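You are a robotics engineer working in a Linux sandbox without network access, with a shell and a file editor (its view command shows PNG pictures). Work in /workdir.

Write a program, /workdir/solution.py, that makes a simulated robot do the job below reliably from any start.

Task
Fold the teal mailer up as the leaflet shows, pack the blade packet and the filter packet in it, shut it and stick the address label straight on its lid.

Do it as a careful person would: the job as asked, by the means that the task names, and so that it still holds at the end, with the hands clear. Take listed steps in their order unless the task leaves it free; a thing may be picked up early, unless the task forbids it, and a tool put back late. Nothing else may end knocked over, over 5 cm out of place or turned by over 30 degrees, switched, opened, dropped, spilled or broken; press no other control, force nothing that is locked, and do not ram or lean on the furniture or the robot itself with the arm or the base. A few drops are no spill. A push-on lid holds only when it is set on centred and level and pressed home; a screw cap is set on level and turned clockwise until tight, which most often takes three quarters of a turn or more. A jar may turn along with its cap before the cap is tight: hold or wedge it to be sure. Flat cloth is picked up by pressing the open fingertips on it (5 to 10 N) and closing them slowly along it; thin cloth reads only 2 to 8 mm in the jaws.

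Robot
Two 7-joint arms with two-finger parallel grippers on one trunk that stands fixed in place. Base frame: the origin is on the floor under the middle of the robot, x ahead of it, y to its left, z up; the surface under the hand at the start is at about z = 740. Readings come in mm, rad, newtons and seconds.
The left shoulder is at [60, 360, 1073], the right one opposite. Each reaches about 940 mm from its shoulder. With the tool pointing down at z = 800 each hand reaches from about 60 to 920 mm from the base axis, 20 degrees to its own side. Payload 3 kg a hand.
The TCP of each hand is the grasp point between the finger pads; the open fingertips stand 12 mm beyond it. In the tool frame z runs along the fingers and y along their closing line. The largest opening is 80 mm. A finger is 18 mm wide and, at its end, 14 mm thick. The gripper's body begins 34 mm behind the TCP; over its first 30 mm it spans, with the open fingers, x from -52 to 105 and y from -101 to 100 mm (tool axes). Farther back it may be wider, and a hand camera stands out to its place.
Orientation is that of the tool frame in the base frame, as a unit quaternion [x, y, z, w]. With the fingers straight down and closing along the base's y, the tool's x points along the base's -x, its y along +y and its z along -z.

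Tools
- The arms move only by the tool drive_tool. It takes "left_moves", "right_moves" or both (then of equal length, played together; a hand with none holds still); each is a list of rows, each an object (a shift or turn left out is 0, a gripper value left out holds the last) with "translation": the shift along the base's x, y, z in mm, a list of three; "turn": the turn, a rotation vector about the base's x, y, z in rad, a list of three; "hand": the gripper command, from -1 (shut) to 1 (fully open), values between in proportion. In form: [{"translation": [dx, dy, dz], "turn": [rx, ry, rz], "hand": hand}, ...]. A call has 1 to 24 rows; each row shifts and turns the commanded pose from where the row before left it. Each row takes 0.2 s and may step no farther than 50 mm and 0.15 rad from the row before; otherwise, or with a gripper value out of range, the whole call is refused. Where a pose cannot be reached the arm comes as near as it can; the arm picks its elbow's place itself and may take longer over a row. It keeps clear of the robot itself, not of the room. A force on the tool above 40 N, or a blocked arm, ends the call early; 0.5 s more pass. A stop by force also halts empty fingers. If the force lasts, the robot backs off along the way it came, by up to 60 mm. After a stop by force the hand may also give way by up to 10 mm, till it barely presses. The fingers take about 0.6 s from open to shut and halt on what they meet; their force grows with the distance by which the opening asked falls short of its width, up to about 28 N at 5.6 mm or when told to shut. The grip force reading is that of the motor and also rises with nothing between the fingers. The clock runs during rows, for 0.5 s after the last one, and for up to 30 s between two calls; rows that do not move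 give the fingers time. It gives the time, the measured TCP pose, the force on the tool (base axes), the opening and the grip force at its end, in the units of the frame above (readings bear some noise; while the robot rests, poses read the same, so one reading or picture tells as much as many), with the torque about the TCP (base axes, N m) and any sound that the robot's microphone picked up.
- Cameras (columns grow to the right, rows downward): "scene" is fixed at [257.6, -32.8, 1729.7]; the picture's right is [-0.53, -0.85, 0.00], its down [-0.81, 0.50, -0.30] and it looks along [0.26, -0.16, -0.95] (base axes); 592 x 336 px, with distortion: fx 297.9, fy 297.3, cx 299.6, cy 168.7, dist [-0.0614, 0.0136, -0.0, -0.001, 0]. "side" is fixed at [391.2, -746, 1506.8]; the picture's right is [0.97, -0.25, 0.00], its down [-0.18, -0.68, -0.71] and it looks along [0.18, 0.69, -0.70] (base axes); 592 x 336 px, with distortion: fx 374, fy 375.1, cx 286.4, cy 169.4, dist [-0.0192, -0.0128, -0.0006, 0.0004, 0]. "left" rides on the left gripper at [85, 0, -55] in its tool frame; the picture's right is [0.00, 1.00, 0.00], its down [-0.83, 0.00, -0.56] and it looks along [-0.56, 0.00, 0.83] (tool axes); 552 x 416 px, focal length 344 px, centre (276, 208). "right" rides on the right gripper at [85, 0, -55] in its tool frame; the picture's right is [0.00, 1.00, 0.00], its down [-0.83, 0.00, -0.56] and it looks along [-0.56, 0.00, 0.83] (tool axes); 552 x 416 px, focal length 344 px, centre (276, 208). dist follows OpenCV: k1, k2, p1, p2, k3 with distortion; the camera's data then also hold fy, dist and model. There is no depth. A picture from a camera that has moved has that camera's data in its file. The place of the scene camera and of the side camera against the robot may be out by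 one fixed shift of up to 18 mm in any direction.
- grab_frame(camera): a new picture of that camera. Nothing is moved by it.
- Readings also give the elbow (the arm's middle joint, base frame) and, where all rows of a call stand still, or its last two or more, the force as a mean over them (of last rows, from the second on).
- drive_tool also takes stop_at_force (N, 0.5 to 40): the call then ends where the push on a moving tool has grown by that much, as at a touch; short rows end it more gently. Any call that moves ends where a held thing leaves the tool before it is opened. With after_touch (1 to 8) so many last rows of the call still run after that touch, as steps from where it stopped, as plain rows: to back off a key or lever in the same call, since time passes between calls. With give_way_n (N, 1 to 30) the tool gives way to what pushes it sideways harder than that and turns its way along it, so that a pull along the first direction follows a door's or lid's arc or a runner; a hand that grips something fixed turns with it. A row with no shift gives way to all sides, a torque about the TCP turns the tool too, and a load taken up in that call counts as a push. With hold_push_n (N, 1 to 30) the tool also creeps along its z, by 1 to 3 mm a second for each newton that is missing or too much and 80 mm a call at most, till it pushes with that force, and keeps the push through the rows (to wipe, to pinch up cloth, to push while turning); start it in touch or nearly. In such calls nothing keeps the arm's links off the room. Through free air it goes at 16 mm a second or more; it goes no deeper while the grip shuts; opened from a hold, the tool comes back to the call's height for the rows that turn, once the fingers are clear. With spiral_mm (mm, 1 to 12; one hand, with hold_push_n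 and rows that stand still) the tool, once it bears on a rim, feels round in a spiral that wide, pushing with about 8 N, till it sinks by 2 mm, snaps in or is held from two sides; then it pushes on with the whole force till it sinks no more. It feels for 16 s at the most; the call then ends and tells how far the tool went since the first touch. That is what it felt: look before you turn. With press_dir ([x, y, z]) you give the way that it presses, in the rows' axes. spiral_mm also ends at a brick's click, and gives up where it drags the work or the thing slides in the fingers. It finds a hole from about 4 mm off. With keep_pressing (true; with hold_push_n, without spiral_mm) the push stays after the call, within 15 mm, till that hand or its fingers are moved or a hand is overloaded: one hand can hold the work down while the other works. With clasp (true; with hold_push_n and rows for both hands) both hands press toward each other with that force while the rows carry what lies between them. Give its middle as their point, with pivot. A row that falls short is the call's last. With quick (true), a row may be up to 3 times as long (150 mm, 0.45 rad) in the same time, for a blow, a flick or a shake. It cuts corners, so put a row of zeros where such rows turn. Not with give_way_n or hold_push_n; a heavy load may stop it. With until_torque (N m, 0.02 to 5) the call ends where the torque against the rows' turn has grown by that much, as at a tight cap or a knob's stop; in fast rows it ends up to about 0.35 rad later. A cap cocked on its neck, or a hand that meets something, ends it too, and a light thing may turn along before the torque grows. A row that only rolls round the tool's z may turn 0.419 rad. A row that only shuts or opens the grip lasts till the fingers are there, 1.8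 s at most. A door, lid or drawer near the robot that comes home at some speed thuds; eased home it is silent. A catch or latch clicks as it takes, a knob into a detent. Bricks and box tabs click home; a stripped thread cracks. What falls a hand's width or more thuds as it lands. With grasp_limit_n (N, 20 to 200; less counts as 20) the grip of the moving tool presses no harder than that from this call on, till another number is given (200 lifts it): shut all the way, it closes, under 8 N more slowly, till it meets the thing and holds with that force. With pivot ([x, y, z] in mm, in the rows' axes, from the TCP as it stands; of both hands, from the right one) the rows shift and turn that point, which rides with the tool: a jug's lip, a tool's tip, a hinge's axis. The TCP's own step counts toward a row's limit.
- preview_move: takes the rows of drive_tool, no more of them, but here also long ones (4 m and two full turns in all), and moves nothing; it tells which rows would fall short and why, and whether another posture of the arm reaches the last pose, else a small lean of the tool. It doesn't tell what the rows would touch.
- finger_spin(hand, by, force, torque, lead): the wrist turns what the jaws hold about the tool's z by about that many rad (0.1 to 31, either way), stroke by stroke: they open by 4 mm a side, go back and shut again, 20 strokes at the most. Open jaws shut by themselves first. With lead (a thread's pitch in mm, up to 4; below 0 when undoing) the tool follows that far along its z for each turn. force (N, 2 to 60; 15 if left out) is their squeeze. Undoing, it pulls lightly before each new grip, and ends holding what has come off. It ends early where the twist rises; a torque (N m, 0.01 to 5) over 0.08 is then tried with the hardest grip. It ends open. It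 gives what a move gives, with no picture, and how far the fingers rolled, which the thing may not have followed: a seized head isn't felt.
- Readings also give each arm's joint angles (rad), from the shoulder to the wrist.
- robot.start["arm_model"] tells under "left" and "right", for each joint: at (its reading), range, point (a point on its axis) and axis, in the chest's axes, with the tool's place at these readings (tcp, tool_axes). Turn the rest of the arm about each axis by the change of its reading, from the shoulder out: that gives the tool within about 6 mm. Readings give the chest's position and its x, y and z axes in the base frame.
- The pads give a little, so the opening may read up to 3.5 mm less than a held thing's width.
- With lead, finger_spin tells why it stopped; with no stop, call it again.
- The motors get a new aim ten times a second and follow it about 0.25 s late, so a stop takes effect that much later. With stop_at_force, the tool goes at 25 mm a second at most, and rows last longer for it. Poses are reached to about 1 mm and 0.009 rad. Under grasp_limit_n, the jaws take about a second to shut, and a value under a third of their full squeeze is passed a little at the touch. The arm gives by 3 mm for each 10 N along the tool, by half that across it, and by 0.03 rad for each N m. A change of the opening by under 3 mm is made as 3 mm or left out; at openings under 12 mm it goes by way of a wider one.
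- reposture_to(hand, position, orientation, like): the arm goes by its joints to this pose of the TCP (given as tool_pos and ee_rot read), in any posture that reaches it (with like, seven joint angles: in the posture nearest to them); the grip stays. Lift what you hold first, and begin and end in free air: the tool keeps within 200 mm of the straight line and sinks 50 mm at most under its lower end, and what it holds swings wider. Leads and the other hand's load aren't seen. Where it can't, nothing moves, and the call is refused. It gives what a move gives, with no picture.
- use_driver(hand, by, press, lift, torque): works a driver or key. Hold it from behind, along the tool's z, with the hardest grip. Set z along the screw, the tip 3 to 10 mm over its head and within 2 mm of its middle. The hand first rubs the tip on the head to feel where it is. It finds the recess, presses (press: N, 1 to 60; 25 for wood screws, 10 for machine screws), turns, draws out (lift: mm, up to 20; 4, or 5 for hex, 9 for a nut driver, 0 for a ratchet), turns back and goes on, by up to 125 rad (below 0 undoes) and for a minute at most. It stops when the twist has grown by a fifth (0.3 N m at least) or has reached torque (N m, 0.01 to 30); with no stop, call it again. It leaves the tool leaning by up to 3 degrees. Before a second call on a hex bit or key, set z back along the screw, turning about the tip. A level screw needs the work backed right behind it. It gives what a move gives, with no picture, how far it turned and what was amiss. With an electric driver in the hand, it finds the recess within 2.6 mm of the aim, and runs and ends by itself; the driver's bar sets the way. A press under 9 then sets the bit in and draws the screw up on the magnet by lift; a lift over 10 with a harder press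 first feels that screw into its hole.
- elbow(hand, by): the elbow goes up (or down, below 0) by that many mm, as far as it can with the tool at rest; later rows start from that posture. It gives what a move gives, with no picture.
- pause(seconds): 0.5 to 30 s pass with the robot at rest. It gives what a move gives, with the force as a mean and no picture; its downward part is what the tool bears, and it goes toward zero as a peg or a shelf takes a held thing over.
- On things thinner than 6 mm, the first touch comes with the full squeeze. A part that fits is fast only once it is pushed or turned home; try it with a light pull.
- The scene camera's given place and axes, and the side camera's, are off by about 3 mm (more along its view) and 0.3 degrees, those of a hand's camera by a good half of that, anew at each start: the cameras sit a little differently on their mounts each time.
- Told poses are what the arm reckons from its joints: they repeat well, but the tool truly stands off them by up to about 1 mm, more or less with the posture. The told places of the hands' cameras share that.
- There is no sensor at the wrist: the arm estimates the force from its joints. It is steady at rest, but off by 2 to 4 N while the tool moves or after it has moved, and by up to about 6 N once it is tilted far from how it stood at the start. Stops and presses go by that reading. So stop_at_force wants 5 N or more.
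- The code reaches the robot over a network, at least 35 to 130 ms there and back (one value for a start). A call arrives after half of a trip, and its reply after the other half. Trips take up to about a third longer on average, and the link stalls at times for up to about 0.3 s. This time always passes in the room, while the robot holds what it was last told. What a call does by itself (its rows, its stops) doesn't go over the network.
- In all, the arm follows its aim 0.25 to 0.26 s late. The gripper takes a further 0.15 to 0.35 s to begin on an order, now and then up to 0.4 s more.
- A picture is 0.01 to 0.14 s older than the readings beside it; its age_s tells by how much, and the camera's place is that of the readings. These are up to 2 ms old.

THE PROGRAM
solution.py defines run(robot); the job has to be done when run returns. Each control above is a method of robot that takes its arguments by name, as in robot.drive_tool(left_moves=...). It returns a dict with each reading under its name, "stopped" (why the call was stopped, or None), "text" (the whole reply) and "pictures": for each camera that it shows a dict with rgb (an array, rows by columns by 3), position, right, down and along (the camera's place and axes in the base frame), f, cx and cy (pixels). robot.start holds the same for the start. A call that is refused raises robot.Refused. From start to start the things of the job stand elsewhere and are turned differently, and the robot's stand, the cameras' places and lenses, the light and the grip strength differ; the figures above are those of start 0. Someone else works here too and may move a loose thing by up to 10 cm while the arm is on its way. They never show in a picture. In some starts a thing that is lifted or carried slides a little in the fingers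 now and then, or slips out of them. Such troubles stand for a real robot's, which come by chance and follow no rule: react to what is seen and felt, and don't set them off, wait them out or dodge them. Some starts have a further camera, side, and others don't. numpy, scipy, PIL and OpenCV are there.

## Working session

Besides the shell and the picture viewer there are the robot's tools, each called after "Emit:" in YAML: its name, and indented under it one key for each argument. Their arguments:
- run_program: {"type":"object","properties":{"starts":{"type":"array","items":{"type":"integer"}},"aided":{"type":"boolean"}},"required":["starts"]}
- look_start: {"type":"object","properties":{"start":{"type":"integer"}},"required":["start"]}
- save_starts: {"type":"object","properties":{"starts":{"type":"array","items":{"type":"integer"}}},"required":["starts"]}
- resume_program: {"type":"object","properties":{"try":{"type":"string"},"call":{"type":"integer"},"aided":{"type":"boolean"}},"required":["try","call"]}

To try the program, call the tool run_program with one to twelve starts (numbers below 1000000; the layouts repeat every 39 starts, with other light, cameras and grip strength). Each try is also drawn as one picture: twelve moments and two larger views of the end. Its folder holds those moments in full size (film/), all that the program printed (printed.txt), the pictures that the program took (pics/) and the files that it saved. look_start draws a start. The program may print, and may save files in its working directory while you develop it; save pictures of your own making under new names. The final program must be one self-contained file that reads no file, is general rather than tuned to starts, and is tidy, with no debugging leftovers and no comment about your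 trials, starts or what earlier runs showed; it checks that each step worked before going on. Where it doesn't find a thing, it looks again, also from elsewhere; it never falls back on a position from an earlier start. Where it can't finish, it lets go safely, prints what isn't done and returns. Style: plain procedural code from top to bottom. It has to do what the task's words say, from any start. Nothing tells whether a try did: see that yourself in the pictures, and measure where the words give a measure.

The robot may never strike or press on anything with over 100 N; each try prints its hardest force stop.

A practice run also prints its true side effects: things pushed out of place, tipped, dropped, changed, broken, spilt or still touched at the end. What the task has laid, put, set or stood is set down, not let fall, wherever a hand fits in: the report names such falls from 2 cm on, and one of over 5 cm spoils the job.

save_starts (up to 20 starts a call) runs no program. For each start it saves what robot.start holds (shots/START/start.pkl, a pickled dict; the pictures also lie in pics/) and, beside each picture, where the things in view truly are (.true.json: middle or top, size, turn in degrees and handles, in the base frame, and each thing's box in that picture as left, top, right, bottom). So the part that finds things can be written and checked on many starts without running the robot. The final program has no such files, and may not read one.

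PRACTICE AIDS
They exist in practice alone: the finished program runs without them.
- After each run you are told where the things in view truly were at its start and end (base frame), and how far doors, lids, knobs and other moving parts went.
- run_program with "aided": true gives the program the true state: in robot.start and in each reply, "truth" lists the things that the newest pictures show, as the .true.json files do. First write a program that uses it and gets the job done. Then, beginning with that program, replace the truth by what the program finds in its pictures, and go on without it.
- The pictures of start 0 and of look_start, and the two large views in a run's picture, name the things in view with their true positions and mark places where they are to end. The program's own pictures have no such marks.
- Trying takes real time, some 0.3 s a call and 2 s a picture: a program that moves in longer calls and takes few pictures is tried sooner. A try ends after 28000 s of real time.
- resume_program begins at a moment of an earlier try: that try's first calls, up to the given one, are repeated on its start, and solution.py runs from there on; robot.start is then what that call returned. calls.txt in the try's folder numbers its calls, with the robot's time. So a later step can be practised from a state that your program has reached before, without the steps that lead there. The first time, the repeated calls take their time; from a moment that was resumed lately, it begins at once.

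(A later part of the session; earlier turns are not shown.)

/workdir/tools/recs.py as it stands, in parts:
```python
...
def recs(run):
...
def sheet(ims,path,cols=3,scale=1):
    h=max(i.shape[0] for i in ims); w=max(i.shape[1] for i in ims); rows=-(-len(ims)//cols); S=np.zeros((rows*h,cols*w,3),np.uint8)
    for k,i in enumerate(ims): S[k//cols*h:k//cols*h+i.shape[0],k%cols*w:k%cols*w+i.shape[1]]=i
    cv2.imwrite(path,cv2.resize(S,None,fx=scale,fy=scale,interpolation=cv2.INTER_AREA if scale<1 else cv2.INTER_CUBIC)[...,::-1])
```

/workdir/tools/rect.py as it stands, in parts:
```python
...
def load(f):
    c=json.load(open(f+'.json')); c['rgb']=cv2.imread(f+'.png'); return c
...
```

```bash
cd /workdir; sed -n 330,600p src/c_steps.py; cat tools/recs.py tools/mkdev tools/L; ls tools dev
```

```text
    flat = shifted(holder)
    tilt = np.degrees((120 if pivot > 100 else 108) / (pivot + 208))
    move({holder: swung(holder, (-s * pivot, 0, 0), about((0, -s, 0), tilt)), hand: corner(222, 66, 41)}, step=12)
    move({hand: arc(107, 38, 41)}, step=12)
    move({holder: flat}, step=5)
    press(holder, 8, keep=True)
    move({hand: [arc(104, fold, 41 * (90 - fold) / 52) for fold in np.linspace(46, 90, 6)]}, step=12)


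def roll_flap(hand):
    """Roll the upright flap over the ears, squeeze it shut and press its tabs into their slots."""
    s = side(hand)

    def astride(u, z, gap):
        return at(vec(s * u, -8, z), tool(-90, s=s), gap)

    move({hand: [astride(91, 98, 10), astride(82, 85, 26), astride(77, 68, 42)]}, step=6)
    move({hand: [astride(77, 50, 42), astride(79, 36, 34), astride(82, 28, 26)]}, step=5)
    move({hand: astride(82, 21, 26)}, step=3, rest=2)
    for u, gap in ((82, 16), (84.5, 0), (84, 13)):
        move({hand: astride(u, 20, gap)}, rest=3)
    press(hand, 12)
    for gap in (7, 14):
        grip(hand, gap)
        press(hand, 20)
    move({hand: shifted(hand, raised(4), 24)}, rest=3)
    move({hand: shifted(hand, raised(80))})


def fold_side(hand):
    bring_for_side(395 if hand == 'right' else 240)
    s, holder = side(hand), OTHER[hand]
    first = not side_locked(holder)
    if first:
        pinch_back_upright(holder)
    else:
        pinch_front(holder, 52)
    press(holder, 8 if first else 10, keep=True)
    raise_flap(hand, 208 if first else 88)
    roll_flap(hand)
    let_go(holder)
    look({(name, s): 90 for name in ('outer', 'top', 'inner', 'front ear', 'back ear')} | {'back': 89, 'front': 88})


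def ears_in(hand):
    return min(S['folds'][name, side(hand)] for name in ('front ear', 'back ear')) > 55


def side_locked(hand):
    outer, top, inner = (S['folds'][name, side(hand)] for name in ('outer', 'top', 'inner'))
    return outer > 80 and outer + top + inner > 255


# ---------------------------------------------------------------- packing and shutting

def take_packet(name, across, camera, lean=0):
    """Grip a packet across its width (0) or length (90) with the left hand, its camera near this azimuth."""
    use_frame((0, 0, 0))
    x, y, yaw = S['pose'][name]
    camera += wrap(yaw + across - camera, 180)
    R = tool(camera, lean, camera)
    move({'left': at(vec(x, y, max(130, tip('left')[2] - 100)), R, 80)})
    move({'left': at(vec(x, y, 130), R)})
    x, y, yaw = check_packet(name)
    camera += wrap(yaw + across - camera, 180)
    R, S['width'] = tool(camera, lean, camera), PACKETS[name][across == 0]
    move({'left': [at(vec(x, y, 50), R, min(80, S['width'] + 24)), at(vec(x, y, 6), R)]}, step=20)
    grip('left', 0, 4)
    check_packet_held()


def check_packet_held():
    if abs(reading('left', 'finger_gap') - S['width'] + 1) > 5:
        raise Trouble('the packet is not in the fingers')
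    S['holding'].add('left')


def set_packet_down(p, R):
    move({'left': [at(p + raised(35), R), at(p, R)]}, step=15, rest=1)
    check_packet_held()
    grip('left', S['width'] + 7, 4)
    S['holding'].clear()
    move({'left': shifted('left', raised(115))}, step=30)


def far_back(name):
    return S['pose'][name][0] > S['edge'] + 300


def lies_handy(name):
    """Whether a packet is out of the mailer's way and can be gripped any way round."""
    return placed(S['pose'][name], footprint(name))[:, 1].min() > S['lane'] + 236 and not far_back(name)


def move_aside(name):
    """Lay a packet on bare table beside the lane, with its long side along x."""
    x, y = free_spot(name)
    across = 90 if name == 'filter' and abs(wrap(S['pose'][name][2], 180)) > 45 else 0
    lean = 12 * far_back(name)
    take_packet(name, across, 180, lean)
    R = tool(180 - across, lean, 180 - across)
    move({'left': shifted('left', raised(36))}, step=20)
    move({'left': at(vec(x, y, 42), R)}, step=30)
    set_packet_down(vec(x, y, 7), R)
    S['pose'][name] = vec(x, y, 0)
    check_packet(name)


def bring_for_packing():
    x = min(535, S['edge'] + 215)
    bring(x, max(-40, feeder_reach(x - 100, x + 200) + 170), 90, (15, 20, 6))


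def pack(name):
    """Lay the blade packet along the back wall, or the filter packet in front of it."""
    mailer = S['pose']['mailer']
    camera, v = (0, 2) if name == 'blade' else (90, -14)
    take_packet(name, camera, mailer[2] + camera)
    use_frame(mailer)
    R = tool(camera)
    move({'left': shifted('left', raised(94))}, step=30)
    move({'left': at(vec(0, v, 100), R)}, step=30)
    set_packet_down(vec(0, v, 17), R)
    if name == 'blade':
        R = tool(90)
        move({'left': at(vec(0, -32, 127), R, 40)})
        move({'left': [at(vec(0, -32, 50), R), at(vec(0, -32, 16.5), R)]}, step=20)
        move({'left': at(vec(0, 2, 16.5), R)}, step=6, rest=1)
        move({'left': [shifted('left', (0, -5, 0)), shifted('left', (0, -5, 120))]}, step=30)
    S['pose'][name] = vec(*to_base((0, 28 if name == 'blade' else v, 0))[:2], mailer[2])
    check_packet(name)
    look()


def packed(name):
    use_frame(S['pose']['mailer'])
    u, v, _ = np.abs(to_frame(vec(*S['pose'][name][:2], TABLE)))
    return u < 60 and v < 40


def raise_lid():
    """With the left hand on the side wall, swing the lid up by its tuck flap and open the flap out a little."""
    s = side('right')

    def holding(lid, slope):
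        folds = {'back': 91, 'lid': lid, 'tuck': slope - 91 - lid}
        return on_panel('tuck', folds, (s * 28, 234)), about_u(slope - 90) * tool(0, 12, 0, s)

    wall, R = vec(-s * 79, -36, 67.5), tool(0, 48, 0, -s)
    arrive('left', wall + (-s * 10, 0, 50), R, 0, PINCHING_WALL, out=20)
    move({'left': at(wall + raised(3), R)}, step=15)
    press('left', 16, 6, keep=True)
    folds = S['folds']
    start = folds['back'] + folds['lid'] - 91
    p, R = holding(start, folds['back'] + folds['lid'] + folds['tuck'])
    arrive('right', p + R.apply([0, 0, -70]), R, 50, PINCHING_TUCK, out=20)
    move({'right': [at(p + R.apply([0, 0, -14]), R), at(p + R.apply([0, 0, -14]), R, 20)]}, step=20, rest=2)
    move({'right': at(p, R)}, step=8)
    grip('right', 0)
    check_card('right')
    lids = [lid for lid in range(-72, 37, 12) if lid > start + 5]
    move({'right': [at(*holding(lid, np.interp(lid, (-72, -48, -36), (110, 126, 128)))) for lid in lids]}, step=15)
    move({'left': [shifted('left', (-s * 6, 0, 12)), shifted('left', (-s * 90, 0, 60))]}, step=20)
    move({'right': [at(*holding(lid, 128)) for lid in (45, 55)]}, step=12)


def shut_lid():
    """Hold the lid between the left fingers, bend the tuck flap in behind the front wall and press the lid home."""
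    bring_for_packing()
    s = side('right')
    R = tool(-90, 34, -90)

    def astride(lid, back=0):
        on_lid, behind = on_panel('lid', {'back': 91, 'lid': lid}, (-s * 25, 154), -CARD / 2), vec(-s * 25, 55.5, 45)
        span = behind - on_lid
        R = about_u(np.degrees(np.arctan2(span[2], span[1]))) * tool(0, 10, 0, -s)
        return (on_lid + behind) / 2 - R.apply([0, 0, back + 1.5]), R, np.linalg.norm(span)

    def on_tuck(lid, tuck, v, gap=0):
        return at(touching('tuck', {'back': 91, 'lid': lid, 'tuck': tuck}, (s * 10, v), R, gap), R, 0)

    def on_lid(lid, gap=0):
        return at(touching('lid', {'back': 91, 'lid': lid}, (s * 10, 203), R, gap), R, 0)

    raise_lid()
    arrive('left', *astride(55, 50), BEHIND_LID)
    move({'left': at(*astride(55, 10))}, step=20)
    move({'left': at(*astride(55))}, step=3)
    let_go('right', 60)
    move({'right': on_tuck(55, 40, 254.6, 25)})
    move({'right': [on_tuck(55, tuck, 254.6) for tuck in (45, 58, 70, 82, 94, 106, 116)]}, step=8, rest=1)
    move({'left': [at(*astride(lid)) for lid in (60, 65, 70)],
          'right': [on_tuck(lid, 116, v) for lid, v in ((60, 253.6), (65, 248.6), (70, 242.6))]}, step=3, rest=1)
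    move({'right': [shifted('right', (0, -18, 8)), shifted('right', (0, -18, 45)), on_lid(70, 10)]}, step=15)
    move({'right': [on_lid(lid) for lid in (70, 76, 82, 88)]}, step=4)
    press('right', 12, 8)
    dwell(10)
    move({'left': shifted('left', attitude('left').apply([0, 0, -80]))}, step=25)
    move({'right': shifted('right', raised(14))}, step=3, rest=3)
    move({'right': shifted('right', raised(120))}, step=15)
    look({'back': 89, 'lid': 91, 'tuck': 90})


# ---------------------------------------------------------------- the label

def in_reach(hand, way):
    rows, _ = rows_for({hand: way}, 1000, 1)
    return 'out of reach' not in S['robot'].preview_move(**{f'{hand}_moves': rows[hand]})['text']


def come_to_label():
    """Find a skew of the right hand and a posture of its arm from which the label can be taken."""
    for skew, posture in LABEL_GRIPS:
        R = about(about_u(-40).apply([0, 0, 1]), skew) * tool(0, 50, -90)
        try:
            repose('right', at(vec(0, -70, 200), R), posture)
        except Trouble:
            continue
        if in_reach('right', [at(vec(0, v, z), R) for v, z in ((-50, 90), (-50, 72), (-20, 72), (-10, 200))]):
            return R
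    raise Trouble('the label is out of reach')


def peel_label():
    """Pinch the end of the label that sticks out of the feeder, and peel it off upwards."""
    use_frame(check_label())
    R = come_to_label()
    move({'right': at(vec(0, -50, 90), R, 24)})
    move({'right': [at(vec(0, -50, 75), R), at(vec(0, -22, 75), R)]}, step=10, rest=1)
    move({'right': at(vec(0, -22, 83), R)}, step=3, rest=1)
    grip('right', 0, 6, grasp_limit_n=20)
    move({'right': [at(vec(0, v, z), R) for v, z in ((-21, 87), (-20, 92), (-17, 103), (-10, 125))]}, step=2, rest=1)
    move({'right': shifted('right', raised(75))})
    return R


def lay_label(R):
    """Lay the label's far end on the lid, press it there, let go of the near end and dab the whole label down."""
    mailer = S['pose']['mailer']
    use_frame(mailer)
    use_frame((*to_base((20, 1, 0))[:2], mailer[2] + 180))
    finger = tool(90, 35, 90)
    repose('left', at(vec(-30, 60, 200), finger), PRESSING_LABEL)
    repose('right', at(vec(60, -40, 220), R), LABEL_GRIPS[0][1])
    move({'right': at(vec(0, -9, 160), R)}, step=30, rest=2)
    check_label_held()
    move({'right': at(vec(0, -9, 106), R)}, step=10)
    move({'right': at(vec(0, -21, 78), R), 'left': at(vec(0, 30, 110), finger, 0)}, step=4, rest=2)
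    move({'left': [at(vec(0, 20, 80), finger), at(vec(0, 20, 66), finger)]}, step=8)
    press('left', 10, 6, keep=True)
    across = R.apply([0, 7, 0])
    move({'right': shifted('right', across * np.sign(across[2]), 14)}, rest=4)
    move({'right': [shifted('right', (0, -30, 0)), shifted('right', (10, -60, 50))]}, step=4)
    move({'left': shifted('left', raised(20)), 'right': shifted('right', (150, 0, 110))}, step=20)
    stand_by('right', *mailer[:2], 330)
    finger = tool(90, 10, 90)
    for v in (19, 31, 6, -6, -19, -31):
        for u in (-10, 10):
            spot = vec(u, v - 7, 61.5 - v / 38)
            move({'left': [shifted('left', raised(9)), at(spot + raised(7), finger), at(spot, finger)]}, step=20)
            press('left', 8, 3)
    move({'left': shifted('left', raised(80))}, step=15)


def stick_label():
    lay_label(peel_label())
    look()
    check_label_stuck()

import pickle,cv2,numpy as np,sys
def recs(run):
    out=[]
    with open(f'/workdir/runs/{run}/rec.pkl','rb') as f:
        while True:
            try: r=pickle.load(f)
            except EOFError: break
            for v in r['views']: v['rgb']=cv2.imdecode(v['rgb'],1)
            r['run']=run; out.append(r)
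    return out
def sheet(ims,path,cols=3,scale=1):
    h=max(i.shape[0] for i in ims); w=max(i.shape[1] for i in ims); rows=-(-len(ims)//cols); S=np.zeros((rows*h,cols*w,3),np.uint8)
    for k,i in enumerate(ims): S[k//cols*h:k//cols*h+i.shape[0],k%cols*w:k%cols*w+i.shape[1]]=i
    cv2.imwrite(path,cv2.resize(S,None,fx=scale,fy=scale,interpolation=cv2.INTER_AREA if scale<1 else cv2.INTER_CUBIC)[...,::-1])
#!/bin/bash
cd /workdir; cat src/{a_base,b_vision,c_steps,d_run,z_dev}.py "$@" > solution.py; python -c "import ast;ast.parse(open('solution.py').read())"; wc -l solution.py
#!/bin/bash
awk -v a=$2 -v b=$3 '$1>=a && $1<=b' /workdir/runs/$1/log.txt | sed 's/ q[-0-9.,]*//g' | cut -c1-${4:-190}
dev:
a.py
b.py
c.py
d.py
e1.py
e2.py
e3.py
e4.py
e5.py
label.py
lib.py
ops.py

tools:
L
dry.py
dry2.py
geo.py
geom.py
kin.py
lay.py
mk
mkdev
mont.py
post.py
pq
pr
recs.py
rect.py
sim.py
summ.py
top.py
```

```bash
cd /workdir; cat > /tmp/a.py <<'E'
import sys; sys.path.insert(0,'tools')
from recs import *
R=recs('055_start0')
for i,r in enumerate(R): print(i,r['kind'],r['n'],len(r['views']),r.get('name',''),r.get('expected',''))
sheet([v['rgb'] for v in R[0]['views']],'out/a.png',2)
print({k:(v if k!='rgb' else v.shape) for k,v in R[0]['views'][0].items()})
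import pickle
s=pickle.load(open('shots/0/start.pkl','rb')); print({k:(v if k!='rgb' else v.shape) for k,v in s['pictures']['scene'].items()})
for k,v in R[0]['truth'].items(): print(k,v)
E
python /tmp/a.py | cut -c1-330
```

```text
0 table 11 4  
1 packet 14 1 blade 
2 packet 22 1 blade 
3 packet 25 1 filter 
4 packet 33 1 filter 
5 mailer 39 2  {}
6 flat 44 2  
7 mailer 57 2  {}
8 mailer 76 2  {'tuck': 104}
9 mailer 92 2  {}
10 mailer 112 2  {'front': 92, ('front ear', 1): -29, ('front ear', -1): -29}
11 mailer 128 2  {}
12 mailer 151 2  {('wing', 1): 95}
13 mailer 174 2  {('wing', -1): 95}
14 mailer 199 2  {'back': 73, 'lid': -80, 'tuck': 94}
15 mailer 213 2  {}
16 mailer 241 2  {('back ear', 1): 78, ('front ear', 1): 85}
17 mailer 275 2  {('outer', 1): 90, ('top', 1): 90, ('inner', 1): 90, ('front ear', 1): 90, ('back ear', 1): 90, 'back': 89, 'front': 88}
18 mailer 303 2  {('back ear', -1): 78, ('front ear', -1): 85}
19 mailer 336 2  {('outer', -1): 90, ('top', -1): 90, ('inner', -1): 90, ('front ear', -1): 90, ('back ear', -1): 90, 'back': 89, 'front': 88}
20 mailer 350 2  {}
21 packet 353 1 blade 
22 packet 365 1 blade 
23 mailer 371 2  {}
24 packet 375 1 filter 
25 mailer 387 2  {}
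26 packet 391 1 filter 
27 packet 399 1 filter 
28 mailer 405 2  {}
29 mailer 440 2  {'back': 89, 'lid': 91, 'tuck': 90}
30 label 442 1  
31 held 454 1  
32 mailer 484 2  {}
33 label 486 1  
34 held 498 1  
35 mailer 538 2  {}
{'position': array([ 546.5,  299.4, 1179.7]), 'right': array([-1.0e+00, -3.9e-03, -5.0e-04]), 'down': array([-0.0039,  1.    ,  0.0039]), 'along': array([ 5.0e-04,  3.9e-03, -1.0e+00]), 'f': 343.7, 'cx': 276.0, 'cy': 208.0, 'age_s': 0.027, 'rgb': (416, 552, 3)}
{'position': array([ 257.6,  -32.8, 1729.7]), 'right': array([-0.5262, -0.8504,  0.    ]), 'down': array([-0.8112,  0.5019, -0.3001]), 'along': array([ 0.2552, -0.1579, -0.9539]), 'f': 297.9, 'cx': 299.6, 'cy': 168.7, 'fy': 297.3, 'dist': array([-0.0614,  0.0136, -0.    , -0.001 ,  0.    ]), 'model': 'radial', 'age_s': 0.084, 'r
teal mailer {'name': 'teal mailer', 'centre': [653.0, -98.0, 741.0], 'size': [176.0, 108.0, 3.0], 'yaw': 101.0, 'tilt': 0, 'foot_top_z': [740.0, 743.0]}
blade packet {'name': 'blade packet', 'centre': [492.0, 114.0, 748.0], 'size': [110.0, 34.0, 17.0], 'yaw': 94.0, 'tilt': 0, 'foot_top_z': [740.0, 757.0]}
teal mailer inside {'name': 'teal mailer inside', 'top': [649.0, -98.0, 743.0], 'size': [132.0, 81.0], 'yaw': 101.0}
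filter packet {'name': 'filter packet', 'centre': [736.0, 183.0, 748.0], 'size': [62.0, 42.0, 17.0], 'yaw': -141.0, 'tilt': 0, 'foot_top_z': [740.0, 757.0]}
address label {'name': 'address label', 'centre': [644.0, -459.0, 815.0], 'size': [50.0, 75.0, 0.0], 'yaw': -93.0, 'tilt': 0, 'foot_top_z': [815.0, 816.0]}
teal mailer left lid wing {'name': 'teal mailer left lid wing', 'centre': [510.0, -226.0, 741.0], 'handles': [[503.0, -247.0, 741.0]], 'moves': 'turns', 'axis': [-0.98, -0.19, 0.0], 'pivot': [508.0, -205.0, 741.0], 'now': 0.0, 'shut_open': [90.0, 0.0]}
red charging lead {'name': 'red charging lead', 'centre': [503.0, 305.0, 743.0], 'corners': [[420.0, 322.0, 742.0], [419.0, 293.0, 742.0], [601.0, 281.0, 746.0], [601.0, 329.0, 746.0]], 'top_z': 746.0}
yellow charging plug {'name': 'yellow charging plug', 'centre': [624.0, 389.0, 746.0], 'size': [17.0, 12.0, 34.0], 'yaw': -90.0, 'tilt': 90, 'foot_top_z': [740.0, 752.0]}
teal mailer left back ear {'name': 'teal mailer left back ear', 'centre': [594.0, -220.0, 741.0], 'handles': [[601.0, -237.0, 741.0]], 'moves': 'turns', 'axis': [-0.98, -0.19, 0.0], 'pivot': [587.0, -197.0, 741.0], 'now': 0.0, 'shut_open': [90.0, 0.0]}
teal mailer lid {'name': 'teal mailer lid', 'centre': [491.0, -129.0, 741.0], 'moves': 'turns', 'axis': [-0.19, 0.98, 0.0], 'pivot': [543.0, -119.0, 741.0], 'now': -0.0, 'shut_open': [90.0, 0.0]}
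teal mailer tuck flap {'name': 'teal mailer tuck flap', 'centre': [415.0, -144.0, 741.0], 'handles': [[398.0, -148.0, 741.0]], 'moves': 'turns', 'axis': [-0.19, 0.98, 0.0], 'pivot': [440.0, -139.0, 741.0], 'now': -0.0, 'shut_open': [90.0, 0.0]}
teal mailer back wall {'name': 'teal mailer back wall', 'centre': [571.0, -114.0, 741.0], 'moves': 'turns', 'axis': [-0.19, 0.98, 0.0], 'pivot': [600.0, -108.0, 741.0], 'now': -0.0, 'shut_open': [90.0, 0.0]}
teal mailer left outer wall {'name': 'teal mailer left outer wall', 'centre': [676.0, -213.0, 741.0], 'moves': 'turns', 'axis': [-0.98, -0.19, 0.0], 'pivot': [670.0, -184.0, 741.0], 'now': -0.0, 'shut_open': [90.0, 0.0]}
label feeder {'name': 'label feeder', 'centre': [689.0, -462.0, 777.0], 'size': [120.0, 118.0, 75.0], 'yaw': -93.0, 'tilt': 0, 'foot_top_z': [740.0, 815.0]}
teal mailer left inner wall {'name': 'teal mailer left inner wall', 'centre': [688.0, -276.0, 741.0], 'handles': [[692.0, -296.0, 741.0]], 'moves': 'turns', 'axis': [-0.98, -0.19, 0.0], 'pivot': [682.0, -248.0, 741.0], 'now': 0.0, 'shut_open': [90.0, 0.0]}
teal mailer left wall top {'name': 'teal mailer left wall top', 'centre': [682.0, -245.0, 741.0], 'moves': 'turns', 'axis': [-0.98, -0.19, 0.0], 'pivot': [681.0, -241.0, 741.0], 'now': 0.0, 'shut_open': [90.0, 0.0]}
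teal mailer right inner wall {'name': 'teal mailer right inner wall', 'centre': [618.0, 81.0, 741.0], 'handles': [[614.0, 101.0, 741.0]], 'moves': 'turns', 'axis': [0.98, 0.19, 0.0], 'pivot': [623.0, 53.0, 741.0], 'now': 0.0, 'shut_open': [90.0, 0.0]}
teal mailer right wall top {'name': 'teal mailer right wall top', 'centre': [624.0, 49.0, 741.0], 'moves': 'turns', 'axis': [0.98, 0.19, 0.0], 'pivot': [624.0, 46.0, 741.0], 'now': 0.0, 'shut_open': [90.0, 0.0]}
```

View /workdir/out/a.png

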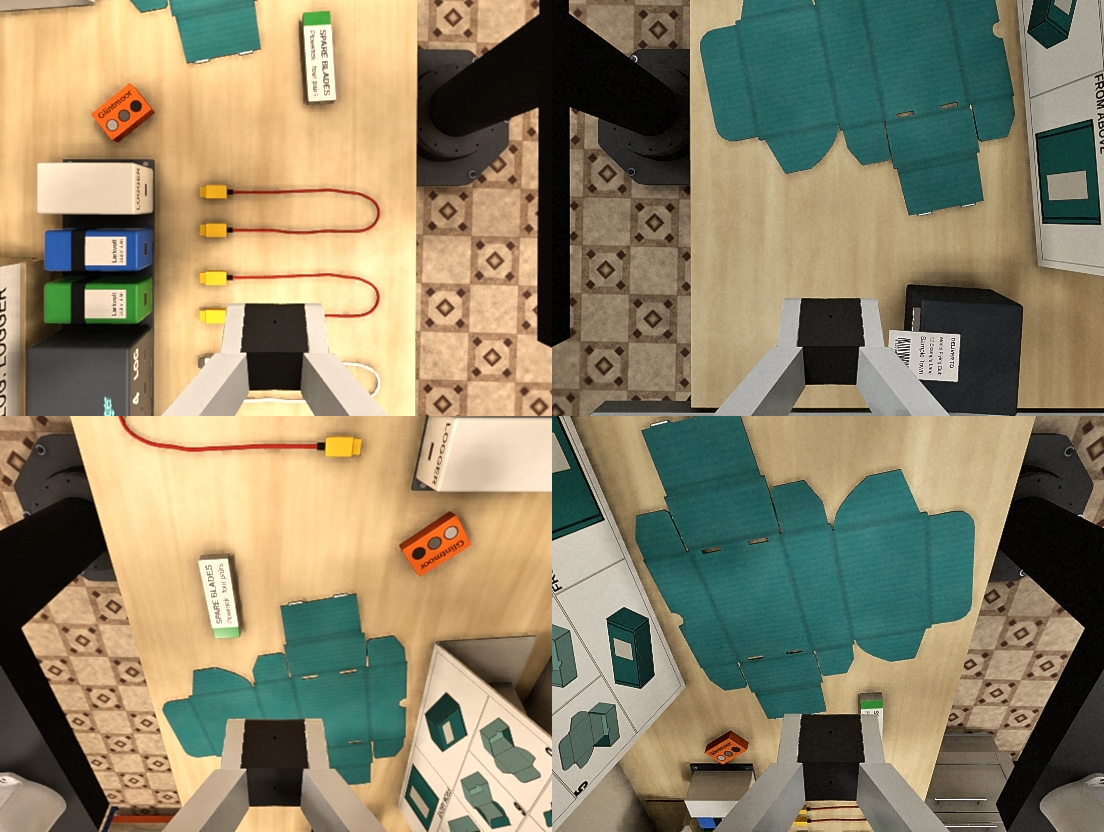

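```bash
cd /workdir; cat > /tmp/a.py <<'E'
import sys; sys.path.insert(0,'tools')
from recs import *
R=recs('055_start0')
sheet([v['rgb'] for i in (8,10,13,14,16,17) for v in R[i]['views']],'out/a.png',4,0.8)
sheet([v['rgb'] for i in (19,21,22,23,27,28,29,30,31,35) for v in R[i]['views']],'out/b.png',4,0.8)
E
python /tmp/a.py
```

```text
(no output)
```

View /workdir/out/a.png

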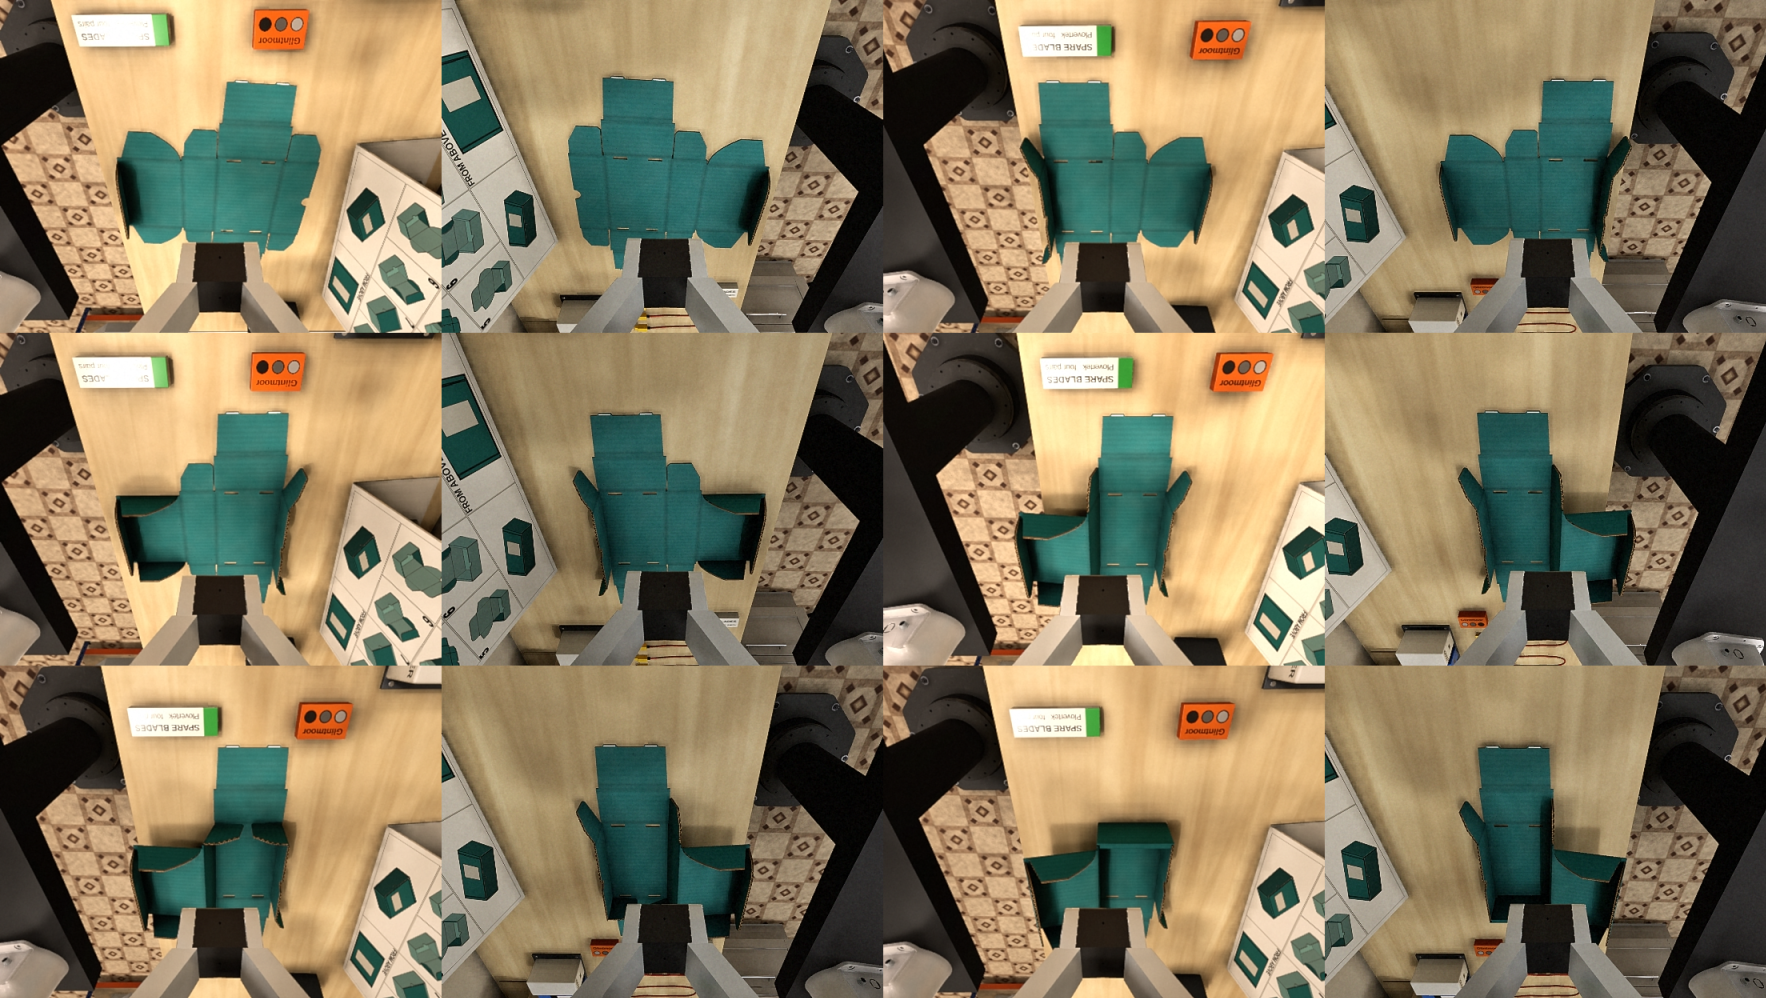

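View /workdir/out/b.png

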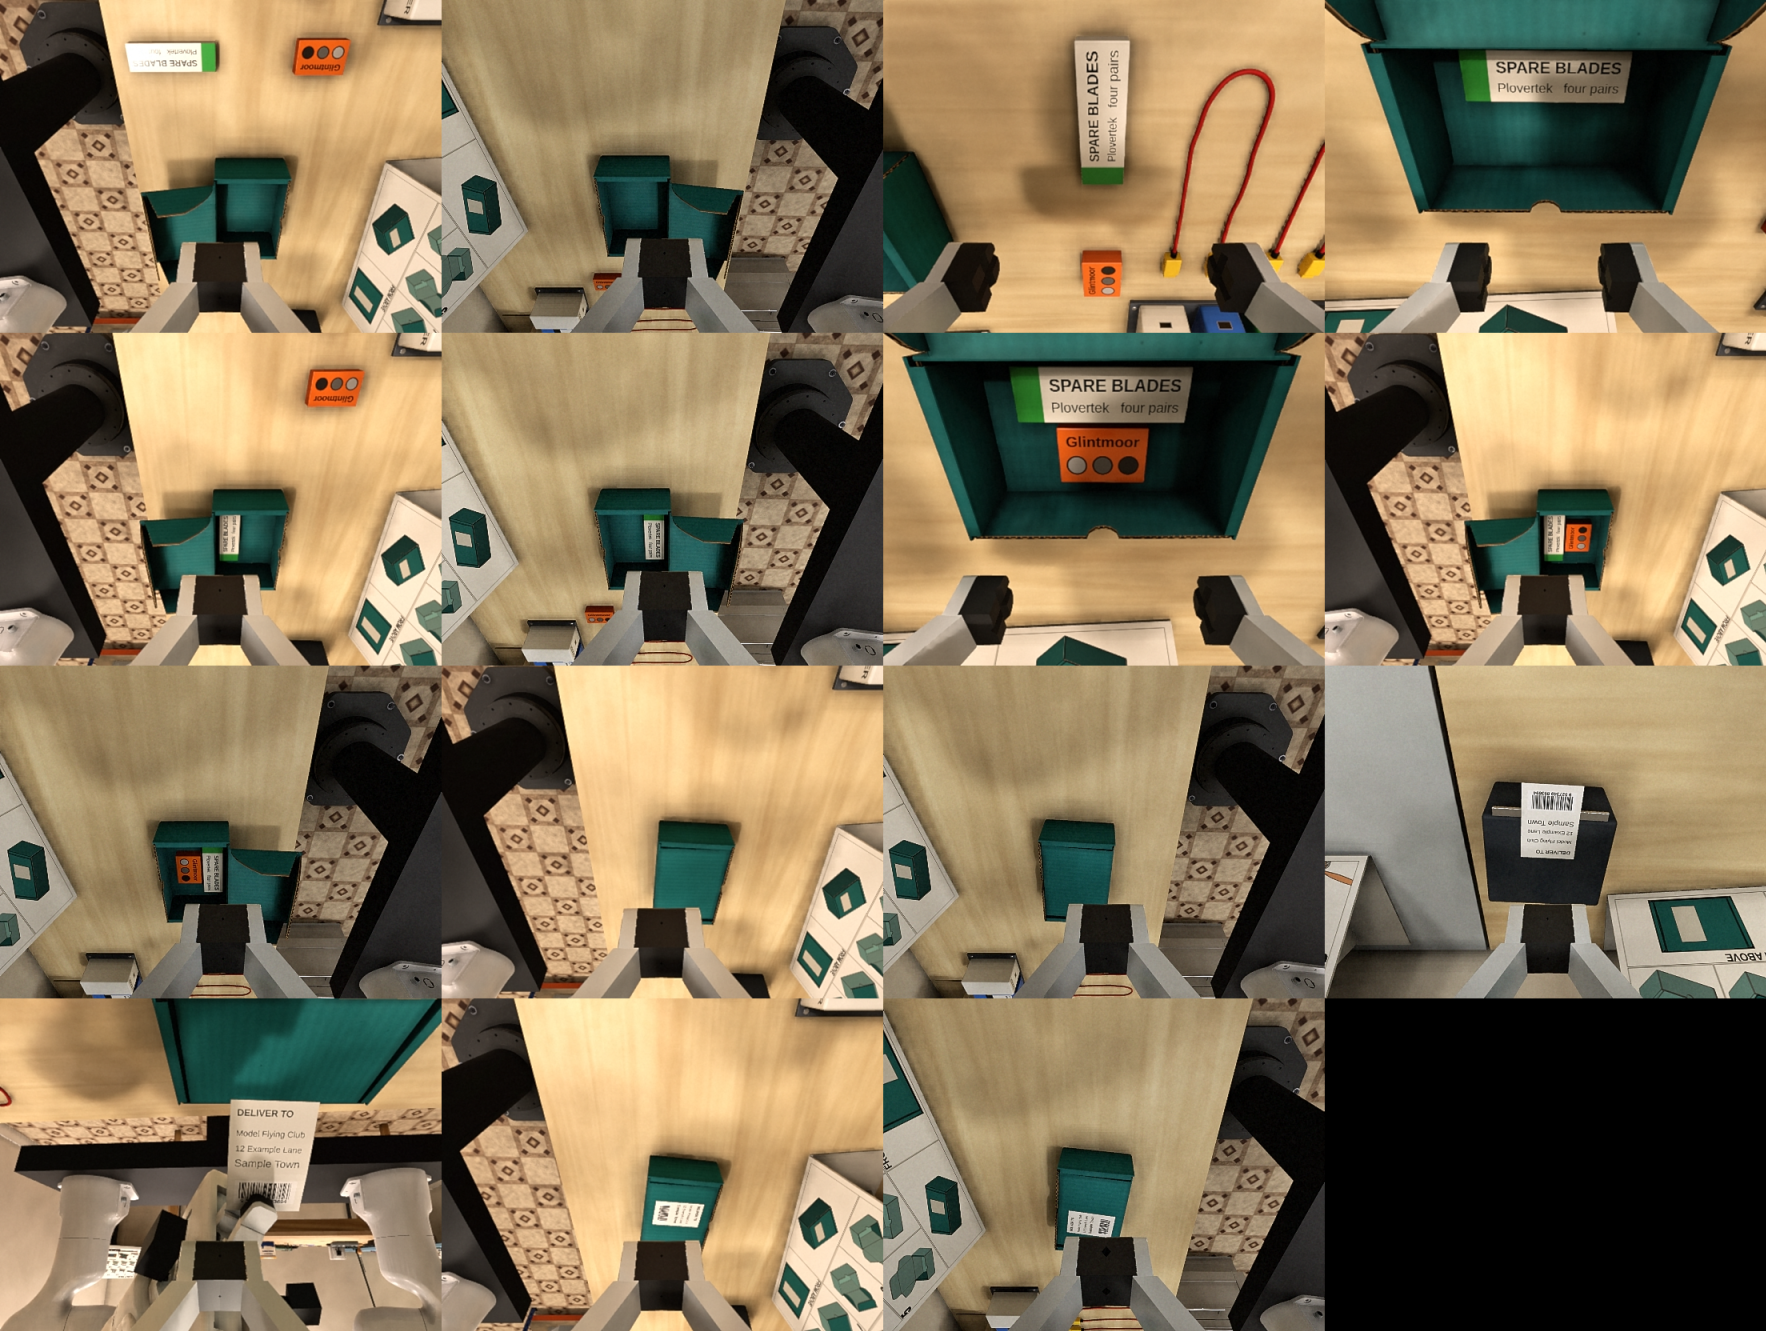

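```bash
cd /workdir; cat > /tmp/a.py <<'E'
import sys; sys.path.insert(0,'tools')
from recs import *
ims=[]
for run,i in (('055_start0',16),('055_start31',None),('055_start26',None),('055_start33',None),('054_start23',None),('053_start9',0)):
    R=recs(run)
    if i is None: i=[k for k,r in enumerate(R) if ('back ear',1) in r.get('expected',{}) or ('back ear',-1) in r.get('expected',{})][0]
    ims.append(R[i]['views'][-2]['rgb'][130:380,130:420])
sheet(ims,'out/a.png',3,2.1)
import pickle
print([k for k in range(39) if 'dist' in pickle.load(open(f'shots/{k}/start.pkl','rb'))['pictures']['left']])
print(sorted(set(round(pickle.load(open(f'shots/{k}/start.pkl','rb'))['pictures']['left']['f']) for k in range(39))))
sheet([pickle.load(open(f'shots/{k}/start.pkl','rb'))['pictures']['scene']['rgb'][20:320,60:540] for k in range(39)],'out/b.png',7,0.55)
E
python /tmp/a.py; ls shots
```

```text
0
1
10
11
12
13
14
15
16
17
18
19
2
20
21
22
23
24
25
26
27
28
29
3
30
31
32
33
34
35
36
37
38
4
5
6
7
8
9Traceback (most recent call last):
  File "/tmp/a.py", line 6, in <module>
    if i is None: i=[k for k,r in enumerate(R) if ('back ear',1) in r.get('expected',{}) or ('back ear',-1) in r.get('expected',{})][0]
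                    ~~~~~~~~~~~~~~~~~~~~~~~~~~~~~~~~~~~~~~~~~~~~~~~~~~~~~~~~~~~~~~~~~~~~~~~~~~~~~~~~~~~~~~~~~~~~~~~~~~~~~~~~~~~~~~~~^^^
IndexError: list index out of range
```

View /workdir/out/a.png

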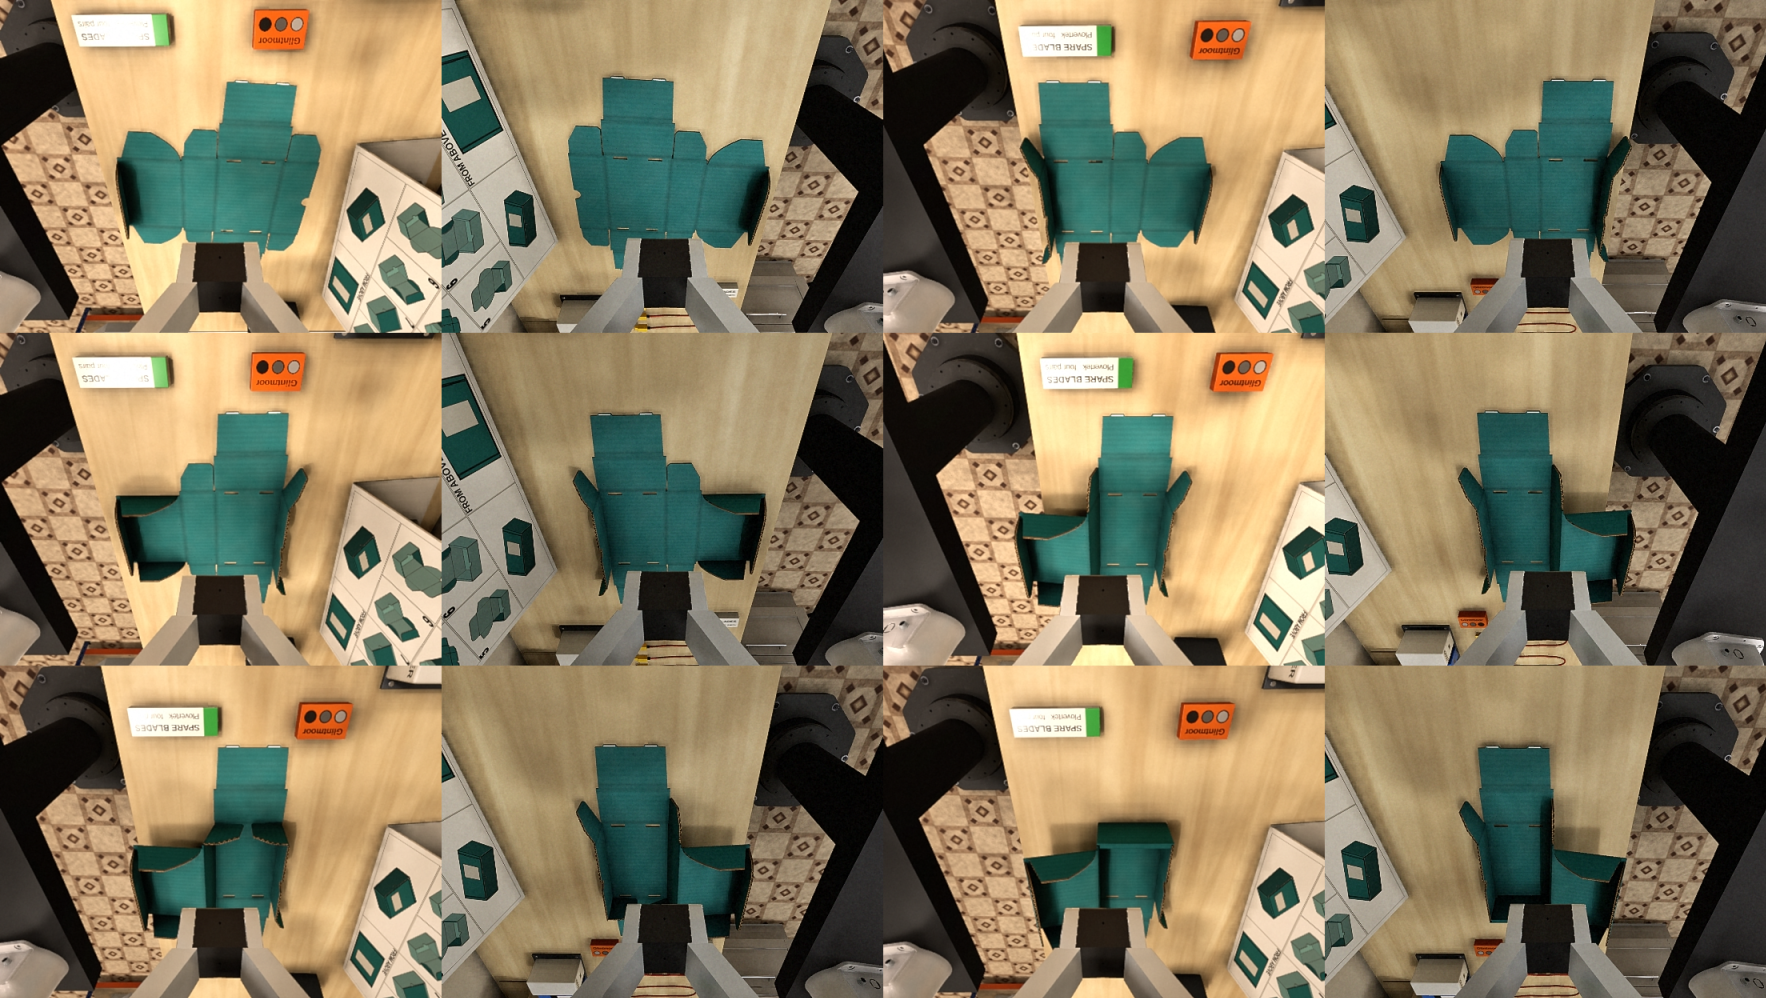

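View /workdir/out/b.png

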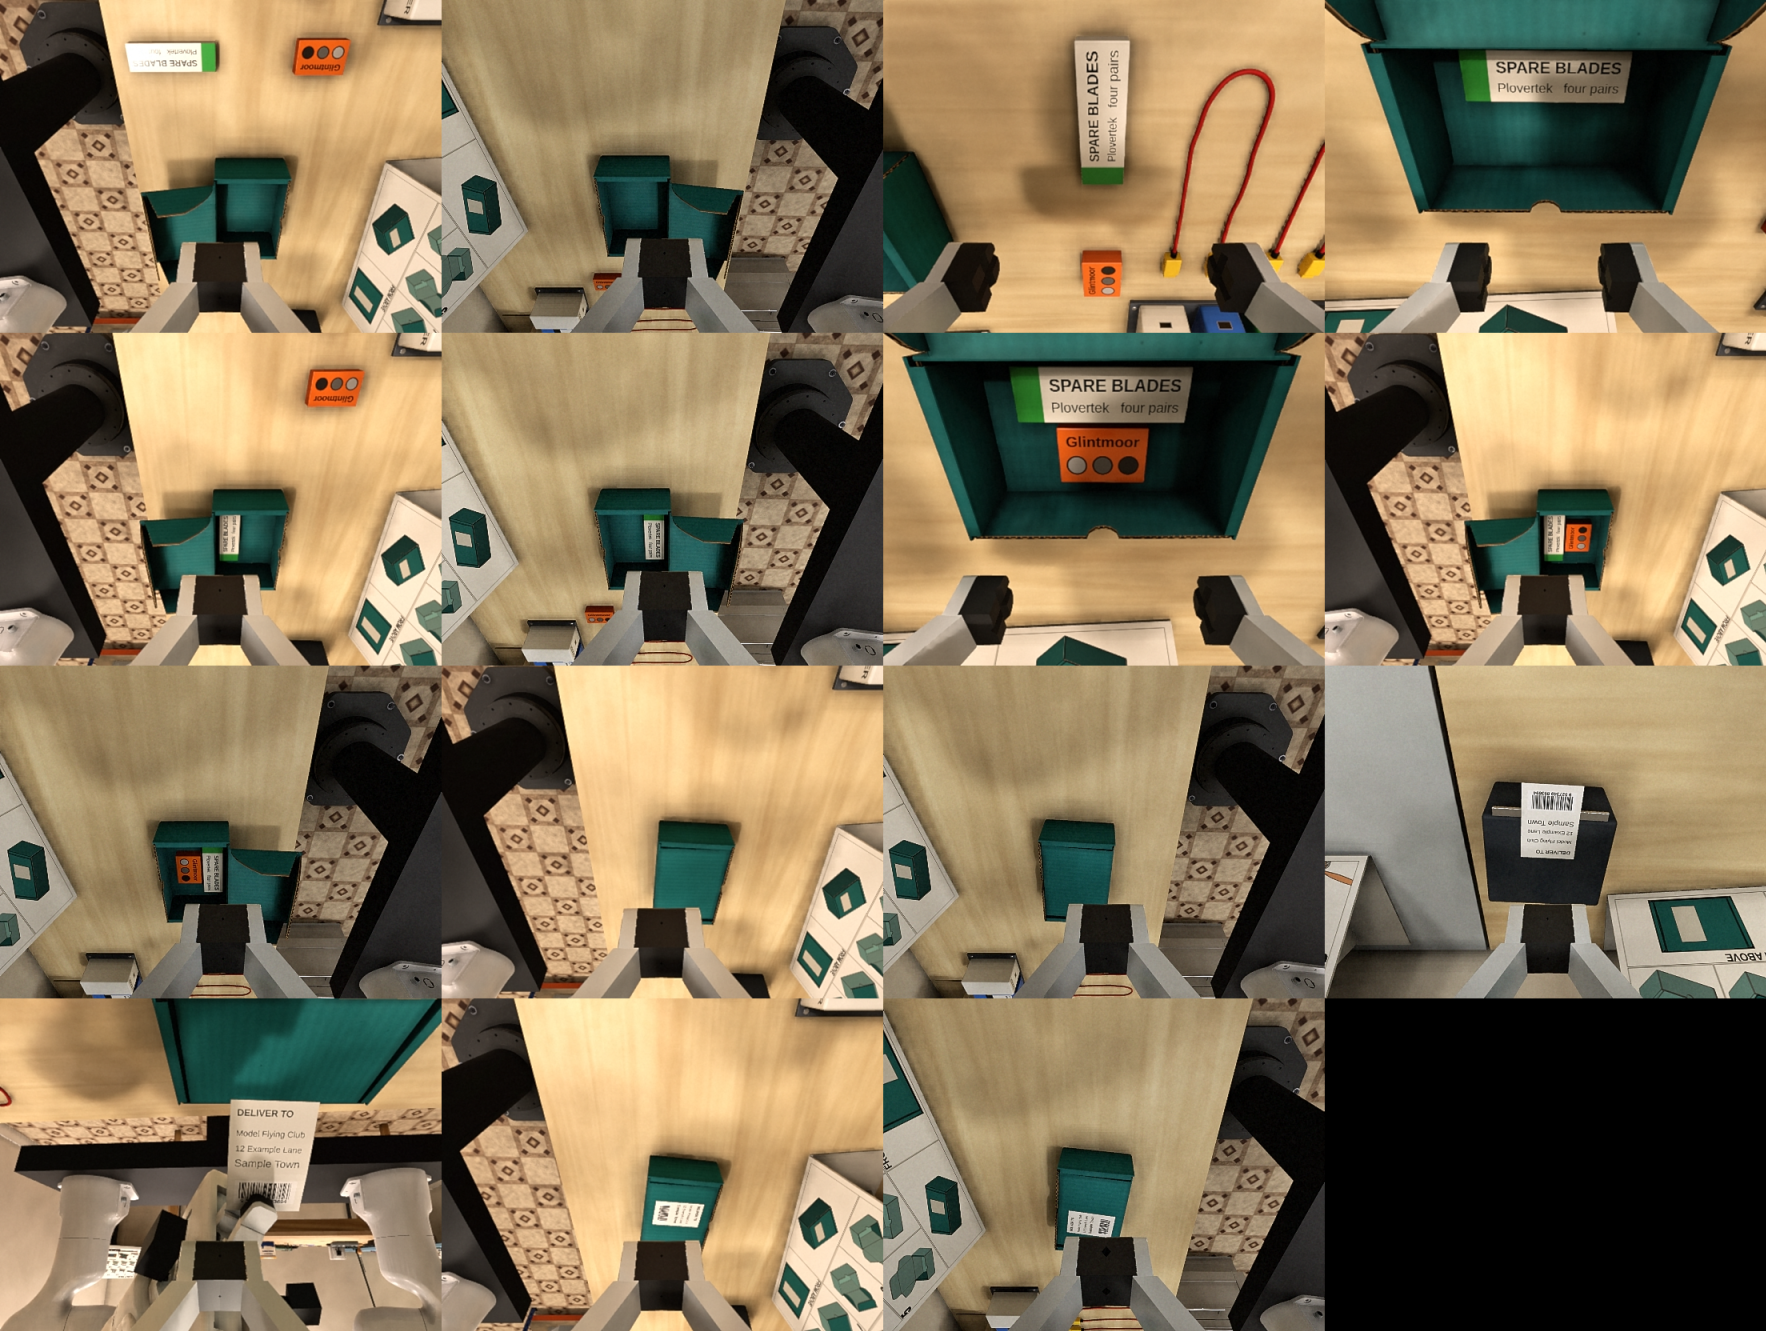

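```bash
cd /workdir; cat > /tmp/a.py <<'E'
import sys; sys.path.insert(0,'tools')
from recs import *
import pickle
print([k for k in range(39) if 'dist' in pickle.load(open(f'shots/{k}/start.pkl','rb'))['pictures']['left']])
print(sorted(set(round(pickle.load(open(f'shots/{k}/start.pkl','rb'))['pictures']['left']['f']) for k in range(39))))
ims=[]
for k in range(39):
    im=pickle.load(open(f'shots/{k}/start.pkl','rb'))['pictures']['scene']['rgb'][20:320,90:510].copy()
    cv2.putText(im,str(k),(5,30),0,1,(255,0,255),2); ims.append(im)
sheet(ims,'out/b.png',8,0.55)
E
python /tmp/a.py && echo ok
```

```text
[]
[344]
ok
```

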